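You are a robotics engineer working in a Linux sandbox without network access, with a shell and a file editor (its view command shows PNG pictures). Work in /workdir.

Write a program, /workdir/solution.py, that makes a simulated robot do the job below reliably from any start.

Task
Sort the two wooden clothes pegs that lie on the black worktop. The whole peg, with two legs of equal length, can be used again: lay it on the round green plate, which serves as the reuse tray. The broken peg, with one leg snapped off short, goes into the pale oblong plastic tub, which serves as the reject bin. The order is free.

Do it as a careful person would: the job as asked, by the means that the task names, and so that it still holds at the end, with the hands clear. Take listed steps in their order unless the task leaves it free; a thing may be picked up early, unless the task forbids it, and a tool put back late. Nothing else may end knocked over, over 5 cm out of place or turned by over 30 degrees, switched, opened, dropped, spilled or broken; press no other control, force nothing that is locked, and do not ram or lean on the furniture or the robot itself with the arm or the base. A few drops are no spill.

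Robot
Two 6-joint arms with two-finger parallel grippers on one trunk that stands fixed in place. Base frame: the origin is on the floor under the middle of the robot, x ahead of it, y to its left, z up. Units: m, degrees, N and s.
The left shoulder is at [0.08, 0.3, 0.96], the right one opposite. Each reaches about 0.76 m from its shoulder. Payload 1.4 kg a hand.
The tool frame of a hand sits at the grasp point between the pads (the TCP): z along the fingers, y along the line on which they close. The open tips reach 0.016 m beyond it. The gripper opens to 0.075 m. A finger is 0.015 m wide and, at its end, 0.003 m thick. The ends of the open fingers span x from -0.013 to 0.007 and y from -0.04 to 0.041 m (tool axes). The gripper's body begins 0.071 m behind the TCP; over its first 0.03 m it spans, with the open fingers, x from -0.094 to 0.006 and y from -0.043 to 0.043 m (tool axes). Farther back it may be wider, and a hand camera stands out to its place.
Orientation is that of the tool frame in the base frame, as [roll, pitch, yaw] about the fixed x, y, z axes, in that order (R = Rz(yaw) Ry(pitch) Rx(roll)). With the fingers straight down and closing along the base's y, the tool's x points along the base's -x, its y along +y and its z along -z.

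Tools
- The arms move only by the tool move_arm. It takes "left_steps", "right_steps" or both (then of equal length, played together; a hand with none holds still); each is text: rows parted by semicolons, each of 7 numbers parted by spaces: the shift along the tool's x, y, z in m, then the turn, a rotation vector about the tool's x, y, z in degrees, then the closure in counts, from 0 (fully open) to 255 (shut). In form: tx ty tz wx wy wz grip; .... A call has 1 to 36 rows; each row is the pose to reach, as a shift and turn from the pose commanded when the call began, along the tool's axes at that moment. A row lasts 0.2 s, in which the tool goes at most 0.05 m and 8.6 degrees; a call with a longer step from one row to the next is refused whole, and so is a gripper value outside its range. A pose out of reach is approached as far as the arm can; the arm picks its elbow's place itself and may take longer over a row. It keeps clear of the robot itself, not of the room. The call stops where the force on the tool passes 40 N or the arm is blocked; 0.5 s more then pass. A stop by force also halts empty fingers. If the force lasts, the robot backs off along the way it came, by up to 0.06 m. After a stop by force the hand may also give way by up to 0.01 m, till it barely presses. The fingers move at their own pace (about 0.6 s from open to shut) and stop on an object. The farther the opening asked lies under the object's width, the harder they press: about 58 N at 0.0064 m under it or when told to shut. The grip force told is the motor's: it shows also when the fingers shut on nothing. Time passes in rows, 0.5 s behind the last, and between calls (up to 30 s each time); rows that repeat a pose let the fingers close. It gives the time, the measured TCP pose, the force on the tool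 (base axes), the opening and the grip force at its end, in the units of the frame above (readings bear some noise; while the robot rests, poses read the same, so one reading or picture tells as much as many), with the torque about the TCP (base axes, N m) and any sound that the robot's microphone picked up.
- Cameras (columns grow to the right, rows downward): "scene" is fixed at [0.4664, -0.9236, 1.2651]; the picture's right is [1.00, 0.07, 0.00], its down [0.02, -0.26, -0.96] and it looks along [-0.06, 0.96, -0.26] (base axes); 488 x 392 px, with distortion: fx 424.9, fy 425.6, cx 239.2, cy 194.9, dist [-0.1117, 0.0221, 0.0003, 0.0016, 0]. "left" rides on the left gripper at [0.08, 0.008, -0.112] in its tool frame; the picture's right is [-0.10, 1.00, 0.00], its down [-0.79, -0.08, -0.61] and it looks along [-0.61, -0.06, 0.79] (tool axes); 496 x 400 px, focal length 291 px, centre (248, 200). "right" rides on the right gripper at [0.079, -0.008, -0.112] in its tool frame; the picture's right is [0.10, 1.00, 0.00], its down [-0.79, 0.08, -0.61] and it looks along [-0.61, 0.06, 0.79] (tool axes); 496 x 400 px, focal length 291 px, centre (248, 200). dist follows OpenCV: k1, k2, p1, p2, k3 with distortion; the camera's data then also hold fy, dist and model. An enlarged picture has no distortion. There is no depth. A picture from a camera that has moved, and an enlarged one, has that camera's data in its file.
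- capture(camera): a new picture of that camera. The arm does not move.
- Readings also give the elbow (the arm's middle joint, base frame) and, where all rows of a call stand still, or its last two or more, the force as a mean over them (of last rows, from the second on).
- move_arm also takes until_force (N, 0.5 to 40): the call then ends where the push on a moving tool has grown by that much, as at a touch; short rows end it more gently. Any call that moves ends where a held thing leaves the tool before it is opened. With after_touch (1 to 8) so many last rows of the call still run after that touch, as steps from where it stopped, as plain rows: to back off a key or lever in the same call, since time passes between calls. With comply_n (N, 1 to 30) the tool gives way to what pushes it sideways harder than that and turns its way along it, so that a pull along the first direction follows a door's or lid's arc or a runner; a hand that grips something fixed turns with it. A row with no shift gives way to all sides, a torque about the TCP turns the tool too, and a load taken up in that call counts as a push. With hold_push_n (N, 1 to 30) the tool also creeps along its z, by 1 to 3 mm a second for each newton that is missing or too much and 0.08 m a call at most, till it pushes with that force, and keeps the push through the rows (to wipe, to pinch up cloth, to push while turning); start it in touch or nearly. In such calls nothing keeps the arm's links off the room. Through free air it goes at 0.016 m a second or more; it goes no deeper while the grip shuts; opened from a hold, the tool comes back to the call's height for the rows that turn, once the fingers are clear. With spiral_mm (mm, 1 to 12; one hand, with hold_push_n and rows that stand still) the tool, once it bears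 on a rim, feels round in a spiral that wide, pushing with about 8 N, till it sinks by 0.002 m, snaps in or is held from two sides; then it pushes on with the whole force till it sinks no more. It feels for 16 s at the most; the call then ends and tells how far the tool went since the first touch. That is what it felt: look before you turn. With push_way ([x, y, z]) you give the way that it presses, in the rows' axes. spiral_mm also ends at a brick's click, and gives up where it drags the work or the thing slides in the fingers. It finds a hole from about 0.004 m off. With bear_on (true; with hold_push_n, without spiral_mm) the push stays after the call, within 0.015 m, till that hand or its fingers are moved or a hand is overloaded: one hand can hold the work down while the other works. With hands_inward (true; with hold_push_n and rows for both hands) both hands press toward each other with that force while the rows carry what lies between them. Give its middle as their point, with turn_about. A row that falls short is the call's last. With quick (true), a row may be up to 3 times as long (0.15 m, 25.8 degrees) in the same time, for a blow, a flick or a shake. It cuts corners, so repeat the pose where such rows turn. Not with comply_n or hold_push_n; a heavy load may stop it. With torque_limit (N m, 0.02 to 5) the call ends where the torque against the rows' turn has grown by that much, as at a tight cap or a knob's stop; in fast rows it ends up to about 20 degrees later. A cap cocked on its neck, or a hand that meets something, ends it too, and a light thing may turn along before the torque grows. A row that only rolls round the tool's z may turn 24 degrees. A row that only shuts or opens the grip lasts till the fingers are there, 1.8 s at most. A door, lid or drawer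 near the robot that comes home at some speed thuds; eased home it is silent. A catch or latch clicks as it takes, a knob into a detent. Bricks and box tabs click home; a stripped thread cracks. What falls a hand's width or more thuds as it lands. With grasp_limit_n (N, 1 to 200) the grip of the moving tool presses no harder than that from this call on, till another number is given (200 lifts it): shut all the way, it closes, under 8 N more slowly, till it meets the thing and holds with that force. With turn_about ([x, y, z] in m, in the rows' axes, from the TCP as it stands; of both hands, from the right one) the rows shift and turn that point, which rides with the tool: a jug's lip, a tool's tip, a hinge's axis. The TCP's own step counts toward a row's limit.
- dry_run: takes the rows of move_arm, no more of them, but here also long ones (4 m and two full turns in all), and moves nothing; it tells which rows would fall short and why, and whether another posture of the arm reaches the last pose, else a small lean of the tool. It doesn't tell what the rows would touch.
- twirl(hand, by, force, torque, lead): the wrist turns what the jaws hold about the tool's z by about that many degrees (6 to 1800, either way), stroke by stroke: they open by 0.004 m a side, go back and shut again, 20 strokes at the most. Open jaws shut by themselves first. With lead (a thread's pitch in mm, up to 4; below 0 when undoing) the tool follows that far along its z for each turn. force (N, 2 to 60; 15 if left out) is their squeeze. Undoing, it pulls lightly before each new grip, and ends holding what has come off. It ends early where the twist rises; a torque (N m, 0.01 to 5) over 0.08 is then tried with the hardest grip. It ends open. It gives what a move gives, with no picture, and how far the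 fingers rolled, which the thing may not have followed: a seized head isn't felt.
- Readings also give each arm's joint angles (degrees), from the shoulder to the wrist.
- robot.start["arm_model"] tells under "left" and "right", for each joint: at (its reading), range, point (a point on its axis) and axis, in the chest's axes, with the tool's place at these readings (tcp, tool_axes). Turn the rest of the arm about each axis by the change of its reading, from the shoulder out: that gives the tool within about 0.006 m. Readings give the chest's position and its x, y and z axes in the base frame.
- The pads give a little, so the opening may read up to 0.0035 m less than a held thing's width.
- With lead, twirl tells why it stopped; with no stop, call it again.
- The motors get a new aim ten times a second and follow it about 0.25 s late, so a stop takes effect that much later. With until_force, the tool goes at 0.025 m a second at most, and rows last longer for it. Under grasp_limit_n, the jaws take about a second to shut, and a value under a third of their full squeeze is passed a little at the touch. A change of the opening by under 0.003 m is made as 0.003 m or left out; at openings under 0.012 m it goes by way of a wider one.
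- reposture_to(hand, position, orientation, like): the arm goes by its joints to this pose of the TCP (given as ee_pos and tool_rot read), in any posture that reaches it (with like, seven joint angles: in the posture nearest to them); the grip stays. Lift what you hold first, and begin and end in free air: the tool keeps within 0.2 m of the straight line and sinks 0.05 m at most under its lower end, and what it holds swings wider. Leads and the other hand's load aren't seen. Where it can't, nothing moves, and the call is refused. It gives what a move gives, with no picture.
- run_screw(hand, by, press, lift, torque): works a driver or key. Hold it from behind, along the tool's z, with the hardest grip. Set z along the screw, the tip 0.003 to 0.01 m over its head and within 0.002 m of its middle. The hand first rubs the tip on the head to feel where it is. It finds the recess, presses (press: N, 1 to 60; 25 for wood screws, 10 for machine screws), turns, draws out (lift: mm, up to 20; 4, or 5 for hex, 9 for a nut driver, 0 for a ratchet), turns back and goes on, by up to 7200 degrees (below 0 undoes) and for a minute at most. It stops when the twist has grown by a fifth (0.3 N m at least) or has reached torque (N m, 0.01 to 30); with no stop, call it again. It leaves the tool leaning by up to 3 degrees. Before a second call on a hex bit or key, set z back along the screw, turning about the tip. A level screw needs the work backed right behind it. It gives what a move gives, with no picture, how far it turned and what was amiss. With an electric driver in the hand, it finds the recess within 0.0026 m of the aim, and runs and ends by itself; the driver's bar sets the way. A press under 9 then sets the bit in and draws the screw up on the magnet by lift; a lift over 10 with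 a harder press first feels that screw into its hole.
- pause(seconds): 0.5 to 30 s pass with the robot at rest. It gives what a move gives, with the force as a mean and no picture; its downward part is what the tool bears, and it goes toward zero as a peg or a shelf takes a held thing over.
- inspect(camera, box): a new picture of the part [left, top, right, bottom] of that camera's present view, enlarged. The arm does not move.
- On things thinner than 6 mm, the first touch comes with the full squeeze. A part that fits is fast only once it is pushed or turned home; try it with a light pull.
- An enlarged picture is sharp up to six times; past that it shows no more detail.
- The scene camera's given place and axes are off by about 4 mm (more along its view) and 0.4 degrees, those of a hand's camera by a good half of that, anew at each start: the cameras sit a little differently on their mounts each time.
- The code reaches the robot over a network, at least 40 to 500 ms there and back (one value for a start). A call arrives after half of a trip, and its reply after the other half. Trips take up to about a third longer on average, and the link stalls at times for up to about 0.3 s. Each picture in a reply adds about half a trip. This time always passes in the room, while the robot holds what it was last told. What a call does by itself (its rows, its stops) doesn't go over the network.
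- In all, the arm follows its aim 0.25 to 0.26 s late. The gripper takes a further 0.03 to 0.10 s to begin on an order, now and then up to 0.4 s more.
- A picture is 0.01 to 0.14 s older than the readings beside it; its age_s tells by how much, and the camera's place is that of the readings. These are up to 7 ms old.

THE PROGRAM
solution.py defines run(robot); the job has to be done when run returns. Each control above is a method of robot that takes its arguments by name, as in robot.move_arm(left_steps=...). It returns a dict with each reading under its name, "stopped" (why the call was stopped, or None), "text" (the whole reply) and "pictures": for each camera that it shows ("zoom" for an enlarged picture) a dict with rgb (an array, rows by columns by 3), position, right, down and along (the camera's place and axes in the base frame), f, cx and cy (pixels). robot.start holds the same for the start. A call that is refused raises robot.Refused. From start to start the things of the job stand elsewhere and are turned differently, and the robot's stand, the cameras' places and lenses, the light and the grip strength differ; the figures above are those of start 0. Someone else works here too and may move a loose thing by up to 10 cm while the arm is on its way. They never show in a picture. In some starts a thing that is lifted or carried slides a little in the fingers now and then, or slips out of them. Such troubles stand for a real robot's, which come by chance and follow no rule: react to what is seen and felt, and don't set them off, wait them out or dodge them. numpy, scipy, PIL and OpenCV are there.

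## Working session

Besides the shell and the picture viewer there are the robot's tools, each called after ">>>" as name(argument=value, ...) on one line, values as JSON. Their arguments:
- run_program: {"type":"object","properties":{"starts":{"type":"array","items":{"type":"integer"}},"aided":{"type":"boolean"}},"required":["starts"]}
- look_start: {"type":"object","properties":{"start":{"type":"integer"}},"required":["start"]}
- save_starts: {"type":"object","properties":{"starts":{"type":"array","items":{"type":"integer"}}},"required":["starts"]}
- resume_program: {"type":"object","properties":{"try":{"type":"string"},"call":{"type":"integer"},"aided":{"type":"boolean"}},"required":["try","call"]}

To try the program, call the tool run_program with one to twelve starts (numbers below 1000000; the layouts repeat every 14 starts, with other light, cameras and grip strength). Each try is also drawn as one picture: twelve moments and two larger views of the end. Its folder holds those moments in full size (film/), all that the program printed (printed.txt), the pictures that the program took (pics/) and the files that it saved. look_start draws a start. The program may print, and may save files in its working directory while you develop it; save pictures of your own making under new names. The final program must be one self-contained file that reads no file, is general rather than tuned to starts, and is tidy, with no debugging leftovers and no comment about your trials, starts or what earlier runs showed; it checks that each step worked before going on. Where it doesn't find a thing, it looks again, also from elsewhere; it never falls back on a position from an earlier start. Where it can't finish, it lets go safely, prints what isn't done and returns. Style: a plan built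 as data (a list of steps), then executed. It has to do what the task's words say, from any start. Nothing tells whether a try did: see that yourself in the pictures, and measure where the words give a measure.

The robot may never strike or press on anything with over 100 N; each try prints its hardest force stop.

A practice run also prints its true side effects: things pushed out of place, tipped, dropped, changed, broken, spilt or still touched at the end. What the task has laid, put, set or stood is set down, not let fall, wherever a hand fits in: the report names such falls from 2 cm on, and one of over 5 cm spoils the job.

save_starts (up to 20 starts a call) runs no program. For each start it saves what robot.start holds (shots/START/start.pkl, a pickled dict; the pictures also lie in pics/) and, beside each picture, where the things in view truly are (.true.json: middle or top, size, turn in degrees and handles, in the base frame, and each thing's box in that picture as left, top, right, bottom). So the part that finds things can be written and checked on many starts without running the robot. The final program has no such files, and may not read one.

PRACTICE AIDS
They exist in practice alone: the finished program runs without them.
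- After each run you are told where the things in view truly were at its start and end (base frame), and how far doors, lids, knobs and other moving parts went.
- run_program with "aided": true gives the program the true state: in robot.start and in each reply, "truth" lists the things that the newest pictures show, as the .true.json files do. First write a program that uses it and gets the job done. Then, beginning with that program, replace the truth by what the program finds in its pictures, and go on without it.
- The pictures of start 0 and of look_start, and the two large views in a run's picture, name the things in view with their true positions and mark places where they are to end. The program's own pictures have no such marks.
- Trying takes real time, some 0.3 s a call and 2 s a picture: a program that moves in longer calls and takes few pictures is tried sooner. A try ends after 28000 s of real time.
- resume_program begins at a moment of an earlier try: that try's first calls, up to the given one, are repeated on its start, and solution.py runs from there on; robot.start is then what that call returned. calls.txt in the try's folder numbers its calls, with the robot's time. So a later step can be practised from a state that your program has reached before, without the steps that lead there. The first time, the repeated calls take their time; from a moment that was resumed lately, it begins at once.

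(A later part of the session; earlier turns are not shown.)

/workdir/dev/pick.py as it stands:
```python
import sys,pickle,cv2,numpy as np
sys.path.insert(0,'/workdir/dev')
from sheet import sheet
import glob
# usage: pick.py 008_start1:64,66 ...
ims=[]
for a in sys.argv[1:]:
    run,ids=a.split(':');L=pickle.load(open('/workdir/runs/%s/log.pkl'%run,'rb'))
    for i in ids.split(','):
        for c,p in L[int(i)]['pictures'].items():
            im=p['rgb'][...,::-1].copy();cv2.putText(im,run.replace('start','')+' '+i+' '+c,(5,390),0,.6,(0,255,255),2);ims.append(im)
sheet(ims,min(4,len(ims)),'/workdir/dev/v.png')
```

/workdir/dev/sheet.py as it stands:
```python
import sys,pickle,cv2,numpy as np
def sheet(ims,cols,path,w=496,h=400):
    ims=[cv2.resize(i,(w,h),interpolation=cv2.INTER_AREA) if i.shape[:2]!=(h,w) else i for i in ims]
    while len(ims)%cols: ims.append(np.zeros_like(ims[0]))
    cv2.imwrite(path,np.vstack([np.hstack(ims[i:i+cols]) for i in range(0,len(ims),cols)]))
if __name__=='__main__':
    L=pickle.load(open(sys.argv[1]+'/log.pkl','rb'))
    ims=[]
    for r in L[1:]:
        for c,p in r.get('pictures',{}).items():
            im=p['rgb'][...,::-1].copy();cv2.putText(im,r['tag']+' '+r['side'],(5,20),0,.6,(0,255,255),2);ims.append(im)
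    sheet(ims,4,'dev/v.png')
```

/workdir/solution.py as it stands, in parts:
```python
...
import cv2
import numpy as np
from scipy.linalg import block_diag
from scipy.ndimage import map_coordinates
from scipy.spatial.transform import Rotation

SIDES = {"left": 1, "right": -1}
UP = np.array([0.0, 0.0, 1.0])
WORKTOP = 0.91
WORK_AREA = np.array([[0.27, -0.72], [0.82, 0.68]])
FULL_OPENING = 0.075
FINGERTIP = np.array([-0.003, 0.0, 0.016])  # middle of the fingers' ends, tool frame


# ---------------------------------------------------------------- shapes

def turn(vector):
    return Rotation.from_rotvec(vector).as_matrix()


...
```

```bash
cd /workdir && cat parts/3_motion.py
```

```text
# ---------------------------------------------------------------- motion

GRASP_OPENINGS = (0.04, 0.028)
RELEASE_OPENING = 0.027
GRIP_FORCE = 35
HELD_OPENING = (0.005, 0.02)
LEEWAY = {"plate": 0.02, "tub": 0.01}  # how far a vessel may lie from where the hand is going


class Setback(Exception):
    """A step did not work out."""


@dataclass
class Approach:
    """A way down onto a surface: the posture above it and the posture that touches it."""
    above: np.ndarray
    down: np.ndarray
    opening: float
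    cost: float

    def is_like(self, other):
        return np.abs(self.above - other.above).max() < 0.25


def squared_excess(value, scale):
    return (np.maximum(value, 0) / scale) ** 2


class Arm:
    """One arm. Places are those of the fingertips, corrected by what the cameras have shown."""

    def __init__(self, robot, side, chain, world):
        self.robot, self.side, self.chain, self.world = robot, side, chain, world
        self.note(robot.start)
        self.aim = self.joints  # the posture that is commanded
        self.grip = self.opening  # the opening that is commanded
        self.held = None  # name of the peg in the fingers
        self.load = None  # points on that peg, in the tool frame

    def note(self, reply):
        self.joints = np.radians(reply[f"{self.side}_joint angles"])[self.chain.real]
        self.opening = reply[f"{self.side}_opening"]

    def pose(self, postures=None):
        return self.chain.forward(self.joints if postures is None else postures, self.world[self.side])[:2]

    def solve(self, places, frames, seeds):
        return self.chain.inverse(places, frames, seeds, self.world[self.side])

    def bearing(self, place):
        """The heading from the shoulder to a place."""
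        return np.arctan2(*(place[:2] - self.chain.points[0, :2])[::-1])

    def posture(self, place, heading, pitch):
        return self.solve(place, attitude([heading], [pitch]), self.chain.at)[0]

    def points(self, postures, tool_points):
        tips, frames = self.pose(postures)
        return (tool_points - FINGERTIP) @ frames.transpose(0, 2, 1) + tips[:, None]

    def clearance(self, postures, opening, load=None, ignore=()):
        """The least gap from the hand to a vessel's wall, or from its body to the worktop."""
        *fingers, body = hand_parts(opening)
        bulk = self.points(postures, np.vstack([body, CAMERA_BODY]))
        slim = self.points(postures, np.vstack(fingers + ([] if load is None else [load])))
        gaps = [bulk[..., 2].min(axis=1) - WORKTOP]
        for name, vessel in VESSELS.items():
            if name in self.world.known:
                gaps.append(vessel.gap(self.world[name], bulk).min(axis=1))
                if name not in ignore:
                    gaps.append(vessel.gap(self.world[name], slim).min(axis=1))
        return np.min(gaps, axis=0)

    def look(self):
        picture = self.robot.capture(camera=self.side)["pictures"][self.side]
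        view, jacobian = hand_view(picture, self.chain, self.joints, self.world[self.side],
                                   self.opening, self.load)
        return self.world.observe(view, self.side, jacobian, self.held)

    # ---- running paths

    def send(self, postures, **options):
        start, start_frame, _ = self.chain.forward(self.aim, point=np.zeros(3))
        places, frames, _ = self.chain.forward(postures, point=np.zeros(3))
        steps = np.c_[(places - start) @ start_frame,
                      Rotation.from_matrix(start_frame.T @ frames).as_rotvec(degrees=True)]
        counts = int(np.clip(round(255 * (1 - self.grip / FULL_OPENING)), 0, 255))
        rows = "; ".join(" ".join(f"{value:.5f}" for value in step) + f" {counts}" for step in steps)
        reply = self.robot.move_arm(**{f"{self.side}_steps": rows}, **options)
        self.note(reply)
        trouble = reply["stopped"] or ("out of reach" in reply["text"] and "a pose was out of reach")
        self.aim = self.joints if trouble else postures[-1]
        if self.held:
            peg = self.points(self.joints[None], self.load)[0, :, :2]
            along = peg[-1] - peg[3]
            self.world.reset(self.held, np.r_[peg.mean(axis=0), np.arctan2(along[1], along[0])], World.UNKNOWN)
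            if self.opening < HELD_OPENING[0] or "left the" in str(trouble):
                self.held = self.load = None
                raise Setback("the peg slipped out of the fingers")
        if trouble:
            raise Setback(f"the {self.side} arm stopped: {trouble}")

    def follow(self, path, pace=1.0):
        """Run through postures, easing in and out."""
        path = np.vstack([self.aim, path])
        places, frames, _ = self.chain.forward(path, point=np.zeros(3))
        turns = Rotation.from_matrix(frames[1:] @ frames[:-1].transpose(0, 2, 1)).magnitude()
        rows = np.max([np.linalg.norm(np.diff(places, axis=0), axis=1) / 0.04, turns / np.radians(7),
                       np.abs(np.diff(path, axis=0)).max(axis=1) / np.radians(10)], axis=0) / pace
        clock = np.r_[0, np.cumsum(rows + 1e-9)]
        share = np.linspace(0, 1, int(1.5 * clock[-1]) + 3)[1:]
        times = clock[-1] * np.r_[share ** 2 * (3 - 2 * share), 1]
        postures = np.column_stack([np.interp(times, clock, joint) for joint in path.T])
        for chunk in np.array_split(postures, (len(postures) + 35) // 36):
            self.send(chunk)

    def set_grip(self, opening, **options):
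        self.grip = opening
        self.send(np.tile(self.aim, (3, 1)), **options)

    def route(self, goal, corners, progress):
        """Postures that take the fingertips through corners while the hand turns toward goal."""
        seeds = self.aim + spaced(np.c_[progress], 8) * (goal - self.aim)
        return self.solve(spaced(corners, 8), self.pose(seeds)[1], seeds)

    def slide(self, goal, shift=np.zeros(3), pace=0.5):
        """Go straight to the fingertips' place in the goal posture, plus shift."""
        self.follow(self.route(goal, [self.pose(self.aim)[0], self.pose(goal)[0] + shift], [0, 1]), pace)

    def travel(self, goal):
        """Go to a posture by the lowest way that clears the plate and the tub."""
        (start, end), _ = self.pose(np.array([self.aim, goal]))
        opening = max(self.grip, self.opening)
        wanted = min(0.018, self.clearance(np.array([self.aim, goal]), opening, self.load).min() - 0.002)
        tried = []
        for rise, ramp in [(0, 0.45), (0, 0.2), (0, 0), (0.025, 0.2), (0.025, 0), (0.05, 0), (0.08, 0)]:
            progress = np.array([0, ramp, 1 - ramp, 1])
            corners = start + progress[:, None] * (end - start)
            corners[1:3, 2] = max(start[2], end[2]) + rise
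            path = self.route(goal, corners, progress)
            tried.append((self.clearance(path, opening, self.load).min(), path))
            if tried[-1][0] >= wanted:
                break
        self.follow(max(tried, key=lambda option: option[0])[1], 0.6 if self.held else 1.0)

    def lower(self, approach, height, watched=None):
        """Come down to `height` over the touching posture in short moves, making up for the
        arm's lag and seeing that the watched thing stays. Returns the shift that makes up for it."""
        first, start = self.aim, self.pose(self.aim)[0]
        end = self.pose(approach.down)[0] + height * UP
        planned = watched and self.world[watched]
        shift = np.zeros(3)
        for share in np.linspace(0, 1, int(np.linalg.norm(end - start) / 0.025) + 2)[1:]:
            posture, place = first + share * (approach.down - first), start + share * (end - start)
            self.slide(posture, place + shift - self.pose(posture)[0])
            lag = place - self.pose()[0]
            if lag[2] < -0.016:
                raise Setback("something is in the way under the hand")
            shift[:2] = np.clip(shift[:2] + 0.7 * lag[:2], -0.01, 0.01)
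            if watched:
                self.watch(watched, planned)
        return shift

    def watch(self, name, planned):
        if name not in self.look() or has_moved(name, planned, self.world[name], LEEWAY.get(name, 0.007)):
            raise Setback(f"the {name if name in VESSELS else 'peg'} is no longer where the hand is going")

    def touch(self, approach, shift):
        """Sink in small steps till the hand stops following. Returns how high it has stopped."""
        surface = self.pose(approach.down)[0][2]
        for depth in (0.006, 0.011, 0.016, 0.021, 0.026):
            before = self.pose()[0][2]
            self.slide(approach.down, shift - depth * UP, pace=0.25)
            if before - self.pose()[0][2] < 0.0015:
                self.slide(approach.down, shift - (depth - 0.004) * UP)
                return self.pose()[0][2] - surface
        raise Setback("no surface was felt")

    # ---- choosing postures

    def plan_grasp(self, peg, vessel):
        """The best way onto a peg, or None. The hand leans as it will have to at the vessel,
        so that the peg is level when it is laid down."""
        pose, goal = self.world[peg], np.r_[self.world[vessel][:2], WORKTOP + 0.005]
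        holder = self.world.holder(pose)
        place = np.r_[pose[:2], WORKTOP + self.world.rest_at(pose)]
        at_vessel = self.pose(self.posture(goal, self.bearing(goal), np.radians(10)))[1]
        lean = min(np.arccos(-at_vessel[2, 2]) + np.radians(3), np.radians(32))

        flip, skew, pitch = (grid.ravel() for grid in np.meshgrid(
            [0, np.pi], np.radians([0, 10, -10, 22, -22, 35, -35]), np.radians([-8, 0, 8, 15, 22, 30, 38])))
        down = self.solve(place, attitude(pose[2] + flip + skew, pitch),
                          self.posture(place, self.bearing(place), lean))
        tips, frames = self.pose(down)
        rise = 0.085 * UP if holder == "tub" else 0.02 * UP - 0.03 * frames[:, :, 2]
        above = self.solve(place + rise, frames, down)
        closing = frames[:, :, 1]
        roll = np.abs(np.arcsin(closing[:, 2]))
        skew = np.abs(wrap(np.arctan2(closing[:, 1], closing[:, 0]) - pose[2] + np.pi / 2, np.pi))
        pitch = np.arctan2(-frames[:, 2, 0], -frames[:, 2, 2])
        swing = np.abs(wrap(np.arctan2(-closing[:, 0], closing[:, 1]) - self.bearing(place), 2 * np.pi))
        cost = ((np.degrees(roll) / 4) ** 2 + (np.degrees(skew) / 12) ** 2
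                + (np.degrees(pitch - lean) / 14) ** 2 + (np.degrees(swing) / 70) ** 2
                + self.effort(above, down, place + rise, place))
        cost[(roll > np.radians(22)) | (skew > np.radians(45))] = np.inf
        options = []
        for extra, opening in enumerate(GRASP_OPENINGS):
            gap = np.min([self.clearance(above + share * (down - above), opening, ignore=[holder] * (holder == "plate"))
                          for share in (0, 0.5, 1)], axis=0)
            tight = squared_excess(PEG_WIDTH + 0.025 * np.tan(skew) + 0.014 - opening, 0.003)
            total = np.where(gap > 0.003, cost + 2 * extra + tight + squared_excess(0.018 - gap, 0.004), np.inf)
            best = np.argmin(total)
            options.append(Approach(above[best], down[best], opening, total[best]))
        best = min(options, key=lambda option: option.cost)
        return best if np.isfinite(best.cost) else None

    def plan_laying(self, name, load):
        """The best way to lay a peg, held as `load`, in the middle of a vessel, or None."""
        vessel = VESSELS[name]
        middle = np.r_[self.world[name][:2], WORKTOP + vessel.floor]
        bearing = self.bearing(middle)
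        swing, pitch, short = (grid.ravel() for grid in np.meshgrid(
            np.radians(np.arange(-70, 71, 10)), np.radians(np.arange(0, 49, 8)),
            [0, 0.008 if name == "tub" else 0.02]))
        centres = middle - short[:, None] * [np.cos(bearing), np.sin(bearing), 0]
        frames = attitude(bearing + swing, pitch)
        down = self.posture(middle, bearing, np.radians(20))
        lowest = np.vstack([load, FINGERTIP + [0.004, 0, 0]]) - FINGERTIP
        for _ in range(2):
            places = centres - frames @ (load.mean(axis=0) - FINGERTIP)
            places[:, 2] = middle[2] - (frames[:, 2] @ lowest.T).min(axis=1)
            down = self.solve(places, frames, down)
            frames = self.pose(down)[1]
        raised = places + (vessel.height - vessel.floor + 0.022) * UP
        above = self.solve(raised, frames, down)
        fall = self.points(down, load)[..., 2].mean(axis=1) - middle[2] - PEG_HEIGHT / 2
        gap = np.min([self.clearance(above + share * (down - above), RELEASE_OPENING, load, [name] * (name == "plate"))
                      for share in (0, 0.35, 0.7, 1)], axis=0)
        cost = ((fall / 0.004) ** 2 + squared_excess(0.02 - gap, 0.004) + (np.degrees(swing) / 40) ** 2
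                + (np.degrees(np.arcsin(frames[:, 2, 1])) / 10) ** 2 + 1.5 * (short > 0)
                + self.effort(above, down, raised, places))
        cost[(gap < 0.003) | (fall > 0.03)] = np.inf
        best = np.argmin(cost)
        return Approach(above[best], down[best], RELEASE_OPENING, cost[best]) if np.isfinite(cost[best]) else None

    def effort(self, above, down, above_places, down_places):
        """The cost of turning the joints to get there, and the hand on the way down;
        infinite if out of reach."""
        (high, high_frames), (low, low_frames) = self.pose(above), self.pose(down)
        miss = np.maximum(np.linalg.norm(high - above_places, axis=1), np.linalg.norm(low - down_places, axis=1))
        turned = Rotation.from_matrix(high_frames @ low_frames.transpose(0, 2, 1)).magnitude()
        detour = np.abs(above - self.aim).max(axis=1)
        return np.where(miss < 0.004, (np.degrees(turned) / 12) ** 2 + 1.5 * np.minimum(detour, 1), np.inf)

    def peg_in_fingers(self, posture, pose=None):
        """Points on a peg that is taken in this posture, in the tool frame."""
        tip, frame = self.pose(posture)
        along = np.cross(frame[:, 1], UP)
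        along /= np.linalg.norm(along)
        offset = 0.0 if pose is None else np.clip((pose[:2] - tip[:2]) @ along[:2], -0.02, 0.02)
        return np.array([FINGERTIP + (along * (offset + length) + UP * height) @ frame + [0, width, 0]
                         for length in np.linspace(-0.5, 0.5, 9) * PEG_LENGTH
                         for width in (-PEG_WIDTH / 2, PEG_WIDTH / 2) for height in (0, PEG_HEIGHT)])
```

```bash
cd /workdir && cat parts/4_job.py; cat dev/wrapper.py dev/build.sh
```

```text
# ---------------------------------------------------------------- the job

DESTINATIONS = {"whole": "plate", "broken": "tub"}
MAX_SETBACKS = 10  # for each peg

# Where the left hand looks from: fingertips, heading and pitch. The right one mirrors it.
REST = ((0.25, 0.31, 1.11), -3, 27)
INWARD = ((0.26, 0.16, 1.11), -15, 27)
NEAR_LOOKOUTS = [((0.31, 0.20, 1.03), -20, 8), ((0.26, 0.42, 1.09), 12, 24)]
FAR_LOOKOUTS = [((0.42, 0.10, 1.05), -20, 24), ((0.44, 0.32, 1.05), -10, 24), ((0.33, 0.36, 1.03), 10, 8)]


class Job:
    """The steps that a plan is made of. Each checks its result and raises Setback if it is bad."""

    def __init__(self, robot):
        chains = {side: Chain(robot.start, side) for side in SIDES}
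        self.world = World(chains)
        self.arms = [Arm(robot, side, chains[side], self.world) for side in SIDES]
        self.arm = self.arms[0]  # the one at work
        self.source = None  # the way down to where the held peg was taken
        self.way = None  # the way down that the working hand is on
        self.names = {}  # sort -> name of the peg, once one has been told from close by
        self.sorted = set()

    # ---- helpers

    def peg(self, sort):
        return self.names.get(sort) or self.world.peg(sort)

    def is_home(self, sort):
        peg = self.peg(sort)
        return peg in self.world.known and self.world.holder(self.world[peg]) == DESTINATIONS[sort]

    def look_from(self, arm, lookout):
        (x, y, z), heading, pitch = lookout
        sign = SIDES[arm.side]
        arm.grip = 0.0
        arm.travel(arm.posture(np.array([x, sign * y, z]), np.radians(sign * heading), np.radians(pitch)))
        return arm.look()

    def rest(self, arm):
        if np.linalg.norm(arm.pose()[0] - np.multiply(REST[0], [1, SIDES[arm.side], 1])) > 0.04:
            self.look_from(arm, REST)

    def lookouts_over_tub(self, arm):
        """Lookouts that between them show the tub's floor."""
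        (x, y, _), sign = self.world["tub"], SIDES[arm.side]
        if "tub" not in self.world.known or sign * y < -0.05:
            return []
        bearing = sign * np.degrees(arm.bearing(self.world["tub"]))
        return [((x, sign * y, WORKTOP + 0.1), bearing + swing, 8) for swing in (0, 55, -55)]

    def search(self, names):
        """Look from one place after another, with the free hands, till all are seen afresh."""
        missing = set(names)
        side = np.mean([self.world[name][1] for name in names])
        arms = sorted((arm for arm in self.arms if not arm.held), key=lambda arm: -SIDES[arm.side] * side)
        rounds = [lambda arm: [REST, INWARD], lambda arm: NEAR_LOOKOUTS]
        if len(arms) == len(self.arms):
            rounds += [lambda arm: FAR_LOOKOUTS, self.lookouts_over_tub]
        for lookouts in rounds:
            for arm in arms:
                for lookout in lookouts(arm):
                    if missing:
                        missing -= set(self.look_from(arm, lookout))
                self.rest(arm)
        for name in missing:
            self.world.forget(name)
        return not missing

    def hover(self, sort):
        """Bring the open fingers over the peg, following it if it has been moved."""
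        arm, peg, vessel = self.arm, self.peg(sort), DESTINATIONS[sort]
        grasp = arm.plan_grasp(peg, vessel)
        for _ in range(5):
            if not grasp:
                raise Setback(f"the {sort} peg is out of reach")
            pose, reached = self.world[peg], grasp
            arm.grip = grasp.opening
            arm.travel(grasp.above)
            if peg not in arm.look():
                raise Setback(f"the {sort} peg is not where it was seen")
            if self.peg(sort) != peg:
                raise Setback(f"seen from close by, this is not the {sort} peg")
            grasp = arm.plan_grasp(peg, vessel)
            if grasp and not has_moved(peg, pose, self.world[peg], 0.012) and grasp.is_like(reached):
                arm.grip = grasp.opening
                return grasp
        raise Setback(f"the {sort} peg does not stay in one place")

    def plan_laying(self, sort):
        laying = self.arm.plan_laying(DESTINATIONS[sort], self.arm.load)
        if not laying:
            raise Setback(f"the {DESTINATIONS[sort]} is out of reach")
        return laying

    def come_up(self):
        way, self.way = self.way, None
        if way:
            self.arm.slide(way.above)

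    def let_go(self):
        self.arm.held = self.arm.load = None
        self.arm.set_grip(RELEASE_OPENING)
        self.come_up()

    def put_back(self):
        """Set a held peg down where it was taken."""
        arm = self.arm
        if arm.held:
            arm.travel(self.source.above)
            self.way = self.source
            try:
                arm.touch(self.source, arm.lower(self.source, 0.012))
            finally:
                self.let_go()

    # ---- steps

    def survey(self):
        """Raise the hands, and look over the worktop with each."""
        for arm in self.arms:
            height = arm.pose()[0][2]
            if height < WORKTOP + 0.04:
                arm.slide(arm.aim, np.array([-0.015, 0, WORKTOP + 0.08 - height]), pace=0.7)
        for arm in sorted(self.arms, key=lambda arm: arm is not self.arm):
            self.look_from(arm, INWARD)
            self.look_from(arm, REST)

    def find(self, sort):
        """Make sure that the peg and its vessel are known."""
        wanted = {self.peg(sort), DESTINATIONS[sort]} if self.names else {*PEGS, *VESSELS}
        if wanted - self.world.known:
            self.search(wanted - self.world.known)
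        for name in (self.peg(sort), DESTINATIONS[sort]):
            if name not in self.world.known:
                raise Setback(f"the {name if name in VESSELS else sort + ' peg'} was not found")

    def pick(self, sort):
        """Take the peg with the arm that best reaches both it and its vessel."""
        peg, vessel = self.peg(sort), DESTINATIONS[sort]
        costs = {}
        for arm in self.arms:
            grasp = arm.plan_grasp(peg, vessel)
            laying = grasp and arm.plan_laying(vessel, arm.peg_in_fingers(grasp.down))
            if laying:
                costs[arm] = grasp.cost + laying.cost
        if not costs:
            raise Setback(f"no arm reaches both the {sort} peg and the {vessel}")
        arm = self.arm = min(costs, key=costs.get)
        for other in self.arms:
            if other is not arm:
                self.rest(other)

        grasp = self.way = self.hover(sort)
        if arm.touch(grasp, arm.lower(grasp, 0.014, peg)) > 0.011:
            raise Setback("the fingers came down on something")
        arm.set_grip(0.0, grasp_limit_n=GRIP_FORCE)
        if not HELD_OPENING[0] < arm.opening < HELD_OPENING[1]:
            arm.set_grip(grasp.opening)
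            raise Setback(f"the fingers did not close on the {sort} peg")
        self.names = {other: name for other in DESTINATIONS for name in PEGS if (other == sort) == (name == peg)}
        self.source = grasp
        arm.held, arm.load = peg, arm.peg_in_fingers(arm.joints, self.world[peg])
        if self.world.holder(self.world[peg]) != "tub":
            self.way = None
            arm.slide(grasp.down, 0.025 * UP)
        self.come_up()

    def carry(self, sort):
        """Bring the peg to just short of its vessel, from where all of that is in view."""
        arm, vessel = self.arm, DESTINATIONS[sort]
        for _ in range(4):
            pose, laying = self.world[vessel], self.plan_laying(sort)
            tip, frame = arm.pose(laying.above)
            back = frame[:, 0] * [1, 1, 0] / np.linalg.norm(frame[:2, 0])
            arm.travel(arm.solve(tip + 0.055 * back, frame[None], laying.above)[0])
            if vessel not in arm.look():
                if not self.search([vessel]):
                    raise Setback(f"the {vessel} was not found")
            elif not has_moved(vessel, pose, self.world[vessel], 0.025):
                return
        raise Setback(f"the {vessel} could not be seen from close by")

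    def lay(self, sort):
        """Set the peg down on the vessel's floor, and let go."""
        arm, vessel = self.arm, DESTINATIONS[sort]
        pose, reached = self.world[vessel], self.plan_laying(sort)
        arm.travel(reached.above)
        arm.watch(vessel, pose)
        pose, laying = self.world[vessel], self.plan_laying(sort)
        if not laying.is_like(reached):
            arm.travel(laying.above)
        self.way = laying
        if arm.touch(laying, arm.lower(laying, 0.012, vessel)) > 0.016:
            raise Setback(f"the {sort} peg stopped above the {vessel}'s floor")
        arm.watch(vessel, pose)
        self.let_go()

    def confirm(self, sort):
        """See that the peg lies in its vessel."""
        arm, peg = self.arm, self.peg(sort)
        arm.grip = 0.06
        arm.slide(arm.aim, 0.015 * UP)
        if peg not in arm.look():
            self.search([peg])
        self.check(sort)

    def check(self, sort):
        self.sorted.discard(sort)
        if not self.is_home(sort):
            raise Setback(f"the {sort} peg was not seen in the {DESTINATIONS[sort]}")
        self.sorted.add(sort)

    def recover(self, sort):
        """After a setback: get the hand clear, and look again for what is not in it."""
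        arm, vessel = self.arm, DESTINATIONS[sort]
        self.come_up()
        if arm.held and not (vessel in self.world.known and arm.plan_laying(vessel, arm.load)):
            self.put_back()
        if not arm.held:
            self.search([self.peg(sort), vessel])

    def give_up(self):
        self.come_up()
        self.put_back()

    def withdraw(self):
        """Take both hands away from the things."""
        self.come_up()
        for arm in self.arms:
            self.rest(arm)

    def is_needless(self, action, sort=None):
        """Whether a step would redo what has already been reached."""
        if action in ("find", "pick") and self.arm.held:
            return True
        return action in ("pick", "carry", "lay") and not self.arm.held and self.is_home(sort)


def sorting_steps(sort):
    return [(action, sort) for action in ("find", "pick", "carry", "lay", "confirm")]


def run(robot):
    job = Job(robot)
    plan = [("survey",), *sorting_steps("whole"), *sorting_steps("broken"),
            ("survey",), ("check", "whole"), ("check", "broken"), ("withdraw",)]
    setbacks = dict.fromkeys(DESTINATIONS, 0)
    while plan:
        action, *subject = plan.pop(0)
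        try:
            if not job.is_needless(action, *subject):
                getattr(job, action)(*subject)
        except (Setback, robot.Refused) as trouble:
            print(f"{action}: {trouble}")
            for sort in subject:
                setbacks[sort] += 1
                plan = [step for step in plan if step not in sorting_steps(sort)]
                again = setbacks[sort] <= MAX_SETBACKS
                plan = ([("recover", sort), *sorting_steps(sort)] if again else [("give_up",)]) + plan
    for sort, vessel in DESTINATIONS.items():
        print(f"The {sort} peg is in the {vessel}." if sort in job.sorted
              else f"Not done: the {sort} peg is not known to be in the {vessel}.")


# ===== development logging (not part of the final program) =====
import pickle as _pk, traceback as _tb
_run = run
class _Spy:
    def __init__(s, r): s.r=r; s.log=[r.start]; s.start=r.start; s.Refused=r.Refused; s.t=0
    def __getattr__(s, n):
        def call(**k):
            rep=getattr(s.r,n)(**k); s.t=rep.get('time',s.t)
            s.log.append({**rep,'call':n,'args':k})
            if rep.get('stopped'): print('STOPPED',len(s.log)-1,rep['stopped'])
            return rep
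        return call
def run(robot):
    spy=_Spy(robot); notes=[]
    def note(*a): notes.append('%3d %5.1f '%(len(spy.log)-1,spy.t)+' '.join(str(x) for x in a))
    def wrapm(cls,name,after):
        f=getattr(cls,name)
        def g(self,*a,**k):
            try: r=f(self,*a,**k)
            except Exception as e: note('!!',name,repr(e)); raise
            after(self,r,*a,**k); return r
        setattr(cls,name,g)
    def looked(arm,seen,*a,**k):
        spy.log[-1].update(side=arm.side,joints=arm.joints,opening=arm.opening,load=arm.load,held=arm.held,world=_before[0],tag=str(len(spy.log)-1))
        note('look',arm.side[0],np.round(arm.pose()[0],3),*['%s(%.3f,%.3f,%.0f|%.0f %.0f %.0f s%.0f%s)'%(n[:2],*arm.world[n][:2],np.degrees(arm.world[n][2]),f.visible*100,f.agreeing*100,f.match*100,f.strain,' b%.2f'%f.broken if n in PEGS else '') for n,f in seen.items()])
    _before=[None]; _look=Arm.look
    def look(arm,*a,**k):
        _before[0]=_pk.dumps({k:v for k,v in arm.world.__dict__.items()}); return _look(arm,*a,**k)
    Arm.look=look
    wrapm(Arm,'look',looked)
    def touched(arm,h,ap,sh):
        t,f=arm.pose();note('touch h=%.1f'%(h*1000),'xy err',np.round((t-arm.pose(ap.down)[0])[:2]*1000,1),'pitch %.0f roll %.0f head %.0f'%(np.degrees(np.arctan2(-f[2,0],-f[2,2])),np.degrees(np.arcsin(f[2,1])),np.degrees(np.arctan2(-f[0,1],f[1,1]))),'cost %.1f'%ap.cost,'F',spy.log[-2].get(arm.side+'_ft_force'))
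    wrapm(Arm,'touch',touched)
    wrapm(Arm,'set_grip',lambda arm,r,o,**k:note('grip',o,'->',arm.opening))
    for n in ('survey','find','pick','carry','lay','confirm','recover','withdraw','give_up'):
        wrapm(Job,n,lambda j,r,*a,n=n:note('done',n,*a,j.arm.side))
    try: _run(spy)
    finally:
        _pk.dump(spy.log,open('log.pkl','wb')); open('notes.txt','w').write('\n'.join(notes)+'\n')
cd /workdir; cat parts/[1-4]_*.py > solution.py; [ "$1" = clean ] || cat dev/wrapper.py >> solution.py
```

```bash
cd /workdir && ls runs | tail -20; ls runs/009_start11; cat runs/009_start11/notes.txt | cut -c1-220 | sed -n 30,110p; cat runs/009_start11/printed.txt
```

```text
003_start7
004_start5
005_start5
006_start12
006_start7
006_start8
007_start0
008_start1
008_start2
008_start3
008_start4
008_start5
008_start6
009_start10
009_start11
009_start12
009_start13
009_start7
009_start8
009_start9
calls.txt
film
film.png
log.pkl
notes.txt
pics
printed.txt
solution.py
 41  76.4 done find broken left
 43  82.2 look l [0.253 0.309 1.112] pl(0.511,-0.002,-41|98 100 92 s0) fi(0.520,-0.011,147|100 98 85 s0 b-0.01)
 45  86.4 look r [ 0.411 -0.228  0.962] pl(0.509,-0.004,-44|36 100 96 s0) tu(0.606,-0.231,97|33 100 96 s1) se(0.420,-0.229,175|100 96 90 s0 b0.58)
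 47  88.8 look r [ 0.416 -0.227  0.946] pl(0.508,-0.005,-46|32 100 96 s0) se(0.419,-0.229,175|100 97 90 s0 b0.63)
 49  91.1 look r [ 0.421 -0.228  0.929] se(0.419,-0.230,175|100 96 89 s0 b0.78)
 52  96.5 touch h=2.8 xy err [0.5 0.5] pitch 23 roll 0 head -5 cost 0.1 F [1.7, 1.8, 9.2]
 53  98.9 grip 0.0 -> 0.0129
 54 100.7 done pick broken right
 56 104.2 look r [ 0.551 -0.237  0.996] tu(0.607,-0.232,96|79 97 90 s0)
 56 104.2 done carry broken right
 58 108.3 look r [ 0.611 -0.23   1.004]
 58 108.3 !! lay Setback('the tub is no longer where the hand is going')
 58 108.3 done recover broken right
 60 112.5 look r [ 0.557 -0.238  0.998] tu(0.605,-0.234,96|84 92 90 s19)
 60 112.5 done carry broken right
 62 116.5 look r [ 0.612 -0.232  1.016]
 62 116.5 !! lay Setback('the tub is no longer where the hand is going')
 62 116.5 done recover broken right
 64 120.4 look r [ 0.554 -0.239  0.995] tu(0.604,-0.235,96|82 62 78 s21)
 64 120.4 done carry broken right
 66 124.3 look r [ 0.609 -0.233  1.014]
 66 124.3 !! lay Setback('the tub is no longer where the hand is going')
 66 124.3 done recover broken right
 68 128.1 look r [ 0.554 -0.24   0.994]
 70 130.0 look l [0.251 0.309 1.111] pl(0.508,-0.006,-46|96 100 92 s0) fi(0.519,-0.016,147|100 94 82 s0 b0.01)
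 72 133.4 look l [0.258 0.161 1.109] pl(0.508,-0.007,-47|72 100 93 s0) fi(0.518,-0.015,146|100 98 82 s0 b-0.00)
 74 136.7 look l [0.251 0.31  1.111] pl(0.508,-0.006,-45|98 100 93 s0) fi(0.518,-0.015,146|100 97 83 s0 b-0.01)
 76 140.1 look l [0.307 0.201 1.034] pl(0.507,-0.006,-48|50 100 93 s0)
 78 143.9 look l [0.259 0.419 1.09 ]
 80 147.0 look l [0.251 0.312 1.112] pl(0.507,-0.005,-48|97 100 93 s0) fi(0.519,-0.016,147|100 93 81 s0 b0.01)
 80 147.0 !! carry Setback('the tub was not found')
 87 160.4 touch h=2.2 xy err [5.  0.1] pitch 24 roll 1 head -5 cost 0.1 F [0.8, 1.8, 10.8]
 88 161.9 grip 0.027 -> 0.0269
 91 167.5 look r [ 0.253 -0.31   1.113] pl(0.507,-0.005,-46|100 100 96 s0) tu(0.616,-0.218,8|41 100 93 s0) se(0.421,-0.227,175|100 99 93 s0 b0.13) fi(0.517,-0.007,146|100 65 86 s0 b-0.01)
 91 167.5 done recover broken right
 91 167.5 done find broken right
 93 172.1 look r [ 0.409 -0.227  0.963] pl(0.508,-0.005,-48|39 100 96 s0) tu(0.619,-0.218,7|39 100 89 s4) se(0.423,-0.228,175|100 96 90 s0 b0.58)
 95 174.6 look r [ 0.416 -0.227  0.945] pl(0.508,-0.006,-45|33 100 96 s1) se(0.423,-0.229,175|100 93 89 s0 b0.70)
 97 176.8 look r [ 0.424 -0.226  0.929] se(0.423,-0.229,175|100 96 90 s1 b0.99)
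100 182.1 touch h=5.3 xy err [0.7 1.1] pitch 23 roll 0 head -5 cost 0.1 F [0.4, 1.5, 10.1]
101 184.9 grip 0.0 -> 0.0129
102 186.7 done pick broken right
104 190.2 look r [ 0.565 -0.225  0.996] tu(0.609,-0.233,96|83 95 90 s6)
106 192.4 look r [ 0.555 -0.238  0.991] tu(0.609,-0.233,96|79 93 90 s5)
106 192.4 done carry broken right
108 196.2 look r [ 0.617 -0.23   1.025] tu(0.811,-0.238,88|50 84 71 s1)
108 196.2 !! lay Setback('the tub is no longer where the hand is going')
114 209.4 touch h=5.2 xy err [1.9 0.6] pitch 23 roll 1 head -5 cost 0.1 F [2.0, 0.7, 10.6]
115 211.0 grip 0.027 -> 0.0265
118 216.5 look r [ 0.253 -0.31   1.113] pl(0.508,-0.006,-39|100 100 96 s0) tu(0.616,-0.218,7|41 100 93 s0) se(0.423,-0.225,-184|100 99 92 s0 b0.12) fi(0.518,-0.007,325|100 61 86 s0 b-0.01)
118 216.5 done recover broken right
118 216.5 done find broken right
120 221.0 look r [ 0.412 -0.224  0.963] pl(0.508,-0.006,-47|38 100 96 s0) tu(0.619,-0.217,6|37 88 89 s5) se(0.425,-0.226,176|100 96 90 s0 b0.58)
122 223.3 look r [ 0.42  -0.224  0.946] pl(0.508,-0.007,-46|34 100 96 s0) se(0.424,-0.226,176|100 96 90 s0 b0.62)
124 225.5 look r [ 0.425 -0.226  0.929] se(0.424,-0.226,176|100 96 89 s1 b0.86)
127 230.8 touch h=3.8 xy err [-0.1 -0.3] pitch 23 roll 0 head -5 cost 0.1 F [0.3, 0.9, 10.0]
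128 233.2 grip 0.0 -> 0.0129
129 234.9 done pick broken right
131 238.4 look r [ 0.563 -0.213  0.997] tu(0.609,-0.232,96|83 95 90 s3)
133 241.0 look r [ 0.556 -0.237  0.993] tu(0.609,-0.232,96|80 94 90 s3)
133 241.0 done carry broken right
135 244.8 look r [ 0.621 -0.228  1.034]
135 244.8 !! lay Setback('the tub is no longer where the hand is going')
135 244.8 done recover broken right
137 248.8 look r [ 0.556 -0.236  0.994]
139 250.6 look l [0.251 0.311 1.111] pl(0.509,-0.003,-42|97 100 93 s0) fi(0.517,-0.011,147|100 98 84 s0 b-0.01)
141 254.0 look l [0.258 0.161 1.109] pl(0.508,-0.004,-44|72 100 94 s0) fi(0.518,-0.011,146|100 96 84 s0 b-0.01)
143 257.4 look l [0.25  0.31  1.111] pl(0.508,-0.003,-43|100 100 93 s0) fi(0.518,-0.012,146|100 98 86 s0 b-0.01)
145 260.7 look l [0.308 0.2   1.033] pl(0.508,-0.004,-44|50 100 93 s0)
147 264.5 look l [0.256 0.418 1.089]
149 267.2 look l [0.252 0.31  1.112] pl(0.507,-0.003,-45|100 100 93 s0) fi(0.518,-0.014,147|100 89 85 s0 b-0.01)
149 267.2 !! carry Setback('the tub was not found')
155 279.2 touch h=4.0 xy err [2.7 1.5] pitch 23 roll 0 head -4 cost 0.1 F [0.8, 2.1, 9.2]
156 280.8 grip 0.027 -> 0.0269
159 286.3 look r [ 0.252 -0.31   1.112] pl(0.509,-0.006,-41|100 100 96 s0) se(0.427,-0.223,-184|100 98 92 s0 b0.12) fi(0.518,-0.010,147|100 62 85 s0 b-0.02)
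161 289.8 look r [ 0.258 -0.163  1.108] pl(0.509,-0.006,-32|68 100 97 s1) tu(0.604,-0.230,96|100 99 91 s0) se(0.427,-0.223,-184|100 98 90 s0 b0.13) fi(0.518,-0.009,146|71 68 91 s0 b-0.02)
163 293.6 look r [ 0.251 -0.311  1.112] pl(0.509,-0.006,-36|100 100 96 s0) tu(0.605,-0.231,96|37 100 92 s0) se(0.427,-0.223,-184|100 99 93 s0 b0.11) fi(0.519,-0.008,146|100 64 84 s0 b-0.01)
163 293.6 done recover broken right
163 293.6 done find broken right
165 298.4 look r [ 0.415 -0.224  0.963] pl(0.508,-0.006,-36|38 100 96 s0) tu(0.604,-0.231,96|31 100 95 s1) se(0.427,-0.223,-184|100 94 90 s0 b0.59)
167 300.9 look r [ 0.421 -0.222  0.945] pl(0.507,-0.006,-33|34 100 96 s0) se(0.427,-0.223,-184|100 97 90 s0 b0.70)
pick: the whole peg is not where it was seen
lay: the tub is no longer where the hand is going
lay: the tub is no longer where the hand is going
lay: the tub is no longer where the hand is going
carry: the tub was not found
lay: the tub is no longer where the hand is going
lay: the tub is no longer where the hand is going
carry: the tub was not found
lay: the tub is no longer where the hand is going
STOPPED 179 stopped in row 2 (right hand): the force on the tool passed its limit at 40 N (the readings are from after the stop); the commanded pose is now the measured one
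carry: the right arm stopped: stopped in row 2 (right hand): the force on the tool passed its limit at 40 N (the readings are from after the stop); the commanded pose is now the measured one
lay: the tub is no longer where the hand is going
carry: the tub was not found
check: the broken peg was not seen in the tub
The whole peg is in the plate.
Not done: the broken peg is not known to be in the tub.
```

```bash
cd /workdir && export OMP_NUM_THREADS=1 OPENBLAS_NUM_THREADS=1 && cat > dev/dump.py <<'E'
import pickle,sys,numpy as np
run=sys.argv[1]; a,b=map(int,sys.argv[2].split('-')); side=sys.argv[3] if len(sys.argv)>3 else 'right'
log=pickle.load(open(f'runs/{run}/log.pkl','rb'))
for i in range(a,min(b+1,len(log))):
    r=log[i]
    if r.get('call')=='move_arm':
        k=r['args']; rows=(k.get(side+'_steps') or '').split(';')
        print(i,'t%.1f'%r['time'],'n',len(rows),'last',rows[-1].strip()[:70])
        print('     pos',r[side+'_ee_pos'],'rot',r[side+'_tool_rot'],'F',r[side+'_ft_force'],'J',r[side+'_joint angles'],'op',r[side+'_opening'], r.get('stopped') or '')
    else:
        print(i,r.get('call'),'t%.1f'%r.get('time',-1),[ (t['name'],np.round(t.get('middle',t.get('top')),3).tolist()) for t in r.get('truth',[]) if 'peg' in t['name']])
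E
python dev/dump.py 009_start11 53-60; python dev/dump.py 009_start11 103-110; python dev/dump.py 009_start11 176-182
```

```text
53 t98.9 n 3 last 0.00000 0.00000 0.00000 0.00000 0.00000 0.00000 255
     pos [0.4124, -0.2195, 0.9364] rot [176.3, 28.0, 172.4] F [0.1, -0.2, 4.2] J [13.5, 4.5, 0.0, 111.6, 36.3, 96.2, 18.7] op 0.0129 
54 t100.7 n 5 last -0.01507 0.00310 -0.02807 -0.02216 -0.01904 0.00542 255
     pos [0.4106, -0.219, 0.9552] rot [176.7, 26.7, 172.6] F [-2.3, -2.1, -2.3] J [13.5, 4.5, 0.0, 106.9, 42.4, 96.1, 18.7] op 0.0129 
55 t104.2 n 13 last -0.14543 0.00239 0.00461 -4.93188 -6.10881 -11.06612 255
     pos [0.5411, -0.231, 1.023] rot [177.1, 34.0, -175.6] F [-5.7, -0.4, -3.6] J [7.5, 27.2, 0.0, 64.8, 53.9, 88.9, 2.6] op 0.0129 
103 t190.2 n 13 last -0.15100 0.01318 0.00964 -5.59647 -8.32304 -11.93643 255
     pos [0.5553, -0.2183, 1.0188] rot [177.4, 35.9, -174.2] F [-5.9, -0.3, -3.1] J [8.9, 29.3, 0.0, 63.3, 51.5, 89.2, 2.5] op 0.0126 Traceback (most recent call last):
  File "/workdir/dev/dump.py", line 11, in <module>
    print(i,r.get('call'),'t%.1f'%r.get('time',-1),[ (t['name'],np.round(t.get('middle',t.get('top')),3).tolist()) for t in r.get('truth',[]) if 'peg' in t['name']])
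                                                                ~~~~~~~~^^^^^^^^^^^^^^^^^^^^^^^^^^^^^^^^
    return _wrapfunc(a, 'round', decimals=decimals, out=out)
    return _wrapit(obj, method, *args, **kwds)
    result = getattr(arr, method)(*args, **kwds)
TypeError: unsupported operand type(s) for *: 'NoneType' and 'float'
Traceback (most recent call last):
  File "/workdir/dev/dump.py", line 11, in <module>
    print(i,r.get('call'),'t%.1f'%r.get('time',-1),[ (t['name'],np.round(t.get('middle',t.get('top')),3).tolist()) for t in r.get('truth',[]) if 'peg' in t['name']])
                                                                ~~~~~~~~^^^^^^^^^^^^^^^^^^^^^^^^^^^^^^^^
TypeError: unsupported operand type(s) for *: 'NoneType' and 'float'
Traceback (most recent call last):
  File "/workdir/dev/dump.py", line 11, in <module>
    print(i,r.get('call'),'t%.1f'%r.get('time',-1),[ (t['name'],np.round(t.get('middle',t.get('top')),3).tolist()) for t in r.get('truth',[]) if 'peg' in t['name']])
                                                                ~~~~~~~~^^^^^^^^^^^^^^^^^^^^^^^^^^^^^^^^
TypeError: unsupported operand type(s) for *: 'NoneType' and 'float'
```

```bash
cd /workdir && export OMP_NUM_THREADS=1 OPENBLAS_NUM_THREADS=1 && python dev/pick.py 009_start11:56,58,62,108,135,137
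```

```text
(no output)
```

```bash
cd /workdir && export OMP_NUM_THREADS=1 OPENBLAS_NUM_THREADS=1 && python - <<'E'
import pickle
log=pickle.load(open('runs/009_start11/log.pkl','rb'))
print(log[56]['truth'][:8]); print(log[56].keys()); print(log[57]['text'])
E
```

```text
[{'name': 'wooden clothes peg', 'centre': [0.52, -0.002, 0.919], 'size': [0.072, 0.013, 0.009], 'yaw': 146.0, 'tilt': 0, 'foot_top_z': [0.915, 0.924]}, {'name': 'side plate', 'top': [0.514, 0.003, 0.915], 'size': [0.098, 0.098], 'yaw': -92.0}, {'name': 'broken clothes peg', 'centre': [0.548, -0.231, 0.998], 'size': [0.072, 0.014, 0.009], 'yaw': -173.0, 'tilt': 5, 'foot_top_z': [0.99, 1.006]}, {'name': 'empty food tub', 'centre': [0.611, -0.226, 0.94], 'size': [0.125, 0.1, 0.06], 'yaw': -84.0, 'tilt': 0, 'foot_top_z': [0.91, 0.97]}, {'name': 'side plate', 'centre': [0.514, 0.003, 0.921], 'size': [0.19, 0.19, 0.022], 'yaw': -92.0, 'tilt': 0, 'foot_top_z': [0.91, 0.932]}, {'name': 'electric kettle', 'centre': [0.705, -0.447, 1.024], 'size': [0.219, 0.156, 0.196], 'yaw': 90.0, 'tilt': 0, 'foot_top_z': [0.926, 1.122], 'handles': [[0.705, -0.353, 1.039]]}, {'name': 'kettle base', 'centre': [0.705, -0.478, 0.921], 'size': [0.179, 0.179, 0.023], 'yaw': 90.0, 'tilt': 0, 'foot_top_z': [0.91, 0.933]}, {'name': 'kettle lid', 'centre': [0.704, -0.475, 1.125], 'handles': [[0.705, -0.491, 1.148]], 'moves': 'turns', 'axis': [-1.0, 0.0, 0.0], 'pivot': [0.705, -0.416, 1.125], 'now': -0.0, 'shut_open': [0.0, 82.0]}]
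dict_keys(['stopped', 'text', 'taken', 'truth', 'pictures', 'call', 'args', 'side', 'joints', 'opening', 'load', 'held', 'world', 'tag'])
time: 108.3
left_ee_pos: [0.2403, 0.3155, 1.1132]
left_tool_rot: [178.2, 27.5, 175.9]
left_ft_force: [1.6, -0.4, 1.8]
left_wrist_torque: [0.08, -0.06, 0.06]
left_opening: 0.0
left_gripper_force: 0.2
left_joint angles: [-5.2, -25.7, 0.0, 93.3, 85.0, 87.5, -8.3]
left_elbow: [-0.0341, 0.2909, 1.198]
right_ee_pos: [0.601, -0.2246, 1.0318]
right_tool_rot: [177.3, 35.9, -175.2]
right_ft_force: [-10.9, -1.1, -3.6]
right_wrist_torque: [0.06, -0.02, -0.04]
right_opening: 0.0129
right_gripper_force: 32.6
right_joint angles: [7.4, 48.0, 0.0, 28.6, 67.4, 88.8, 2.1]
right_elbow: [0.274, -0.2719, 1.137]
right joints allow a turn about the tool's z of: [120.0, -120.0]
chest position: [0.0, 0.0001, 0.96]
chest axes: [[1.0, 0.0, 0.0], [0.0, 1.0, 0.0], [0.0, 0.0, 1.0]]
```

View /workdir/dev/v.png

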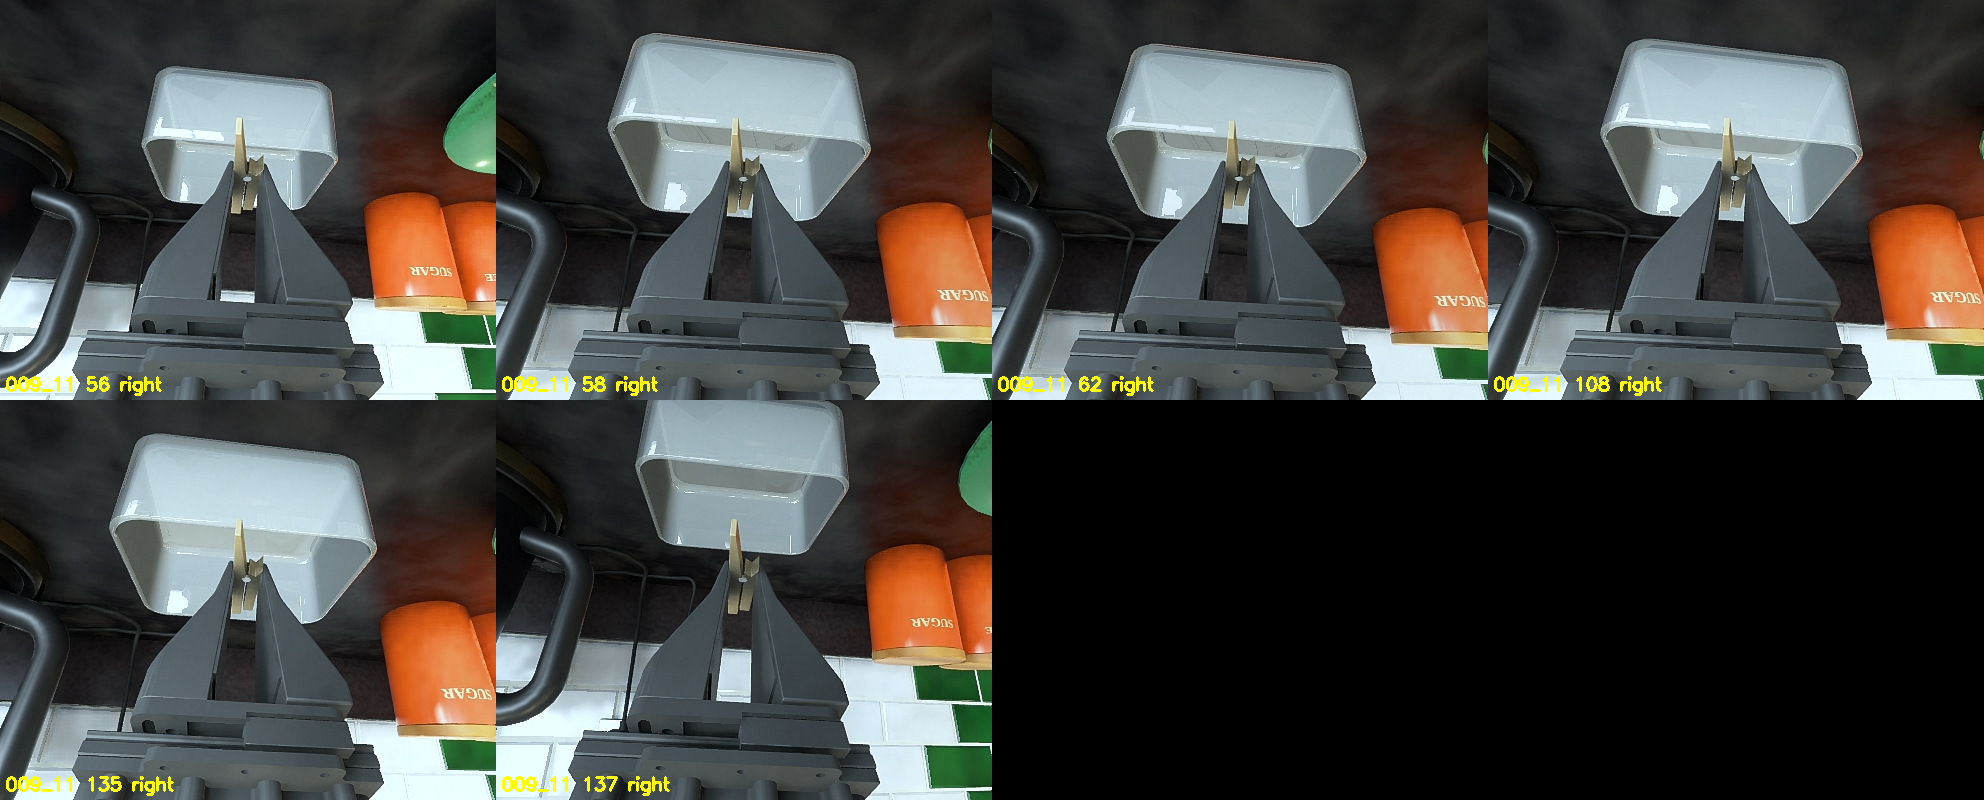

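```bash
cd /workdir && export OMP_NUM_THREADS=1 OPENBLAS_NUM_THREADS=1 && sed -n 54,62p runs/009_start11/calls.txt | cut -c1-200; sed -i "s/t.get('middle',t.get('top'))/t.get('centre',t.get('top'))/" dev/dump.py; python - <<'E'
import pickle
log=pickle.load(open('runs/009_start11/log.pkl','rb'))
a=log[57]['args']['right_steps']; b=log[59]['args']['right_steps']
open('solution.py','w').write(f'''
import numpy as np
A={a!r}
B={b!r}
def show(tag,r):
    if 'right_ee_pos' in r: print(tag,r['time'],r['right_ee_pos'],r['right_tool_rot'],r['right_ft_force'],r['right_joint angles'],r.get('stopped'))
def look(robot):
    r=robot.capture(camera='right')
    print('    true',[(t['centre'],t['tilt']) for t in r['truth'] if 'broken' in t['name'] or 'tub' in t['name']])
def run(robot):
    show('A',robot.move_arm(right_steps=A)); look(robot)
    for i in range(5):
        show('p',robot.pause(seconds=0.5)); look(robot)
    show('p',robot.pause(seconds=3)); look(robot)
    show('B',robot.move_arm(right_steps=B)); look(robot)
    for i in range(4):
        show('p',robot.pause(seconds=0.5)); look(robot)
''')
print(a.replace('; ','\n')); print(b.replace('; ','\n'))
E
```

```text
54 100.7 s move_arm
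55 104.2 s move_arm
56 104.5 s capture
57 108.3 s move_arm
58 108.5 s capture
59 112.5 s move_arm
60 112.8 s capture
61 116.5 s move_arm
62 116.7 s capture
-0.00178 -0.00002 0.00114 0.00014 -0.01598 -0.00011 255
-0.00649 -0.00006 0.00418 0.00051 -0.05865 -0.00041 255
-0.01307 -0.00012 0.00843 0.00099 -0.11804 -0.00081 255
-0.02048 -0.00019 0.01320 0.00152 -0.18419 -0.00122 255
-0.02779 -0.00026 0.01794 0.00208 -0.24709 -0.00155 255
-0.03428 -0.00033 0.02229 0.00283 -0.29569 -0.00168 255
-0.03952 -0.00038 0.02579 0.00385 -0.32193 -0.00151 255
-0.04339 -0.00041 0.02835 0.00465 -0.33904 -0.00134 255
-0.04607 -0.00044 0.03013 0.00437 -0.37544 -0.00171 255
-0.04767 -0.00046 0.03121 0.00342 -0.42051 -0.00241 255
-0.04820 -0.00046 0.03160 0.00307 -0.43695 -0.00266 255
-0.04820 -0.00046 0.03160 0.00307 -0.43695 -0.00266 255
0.00051 -0.00000 -0.00037 0.00033 0.01141 0.00026 255
0.00205 -0.00002 -0.00138 0.00125 0.04268 0.00098 255
0.00462 -0.00004 -0.00305 0.00148 0.05652 0.00141 255
0.00834 -0.00008 -0.00546 0.00059 0.04077 0.00131 255
0.01337 -0.00013 -0.00876 -0.00056 0.02188 0.00124 255
0.01960 -0.00019 -0.01285 -0.00145 0.01450 0.00148 255
0.02661 -0.00026 -0.01746 -0.00218 0.01500 0.00194 255
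0.03372 -0.00033 -0.02213 -0.00286 0.01804 0.00248 255
0.04004 -0.00039 -0.02629 -0.00347 0.02125 0.00298 255
0.04456 -0.00043 -0.02927 -0.00393 0.02364 0.00336 255
0.04626 -0.00045 -0.03038 -0.00410 0.02454 0.00350 255
0.04626 -0.00045 -0.03038 -0.00410 0.02454 0.00350 255
```

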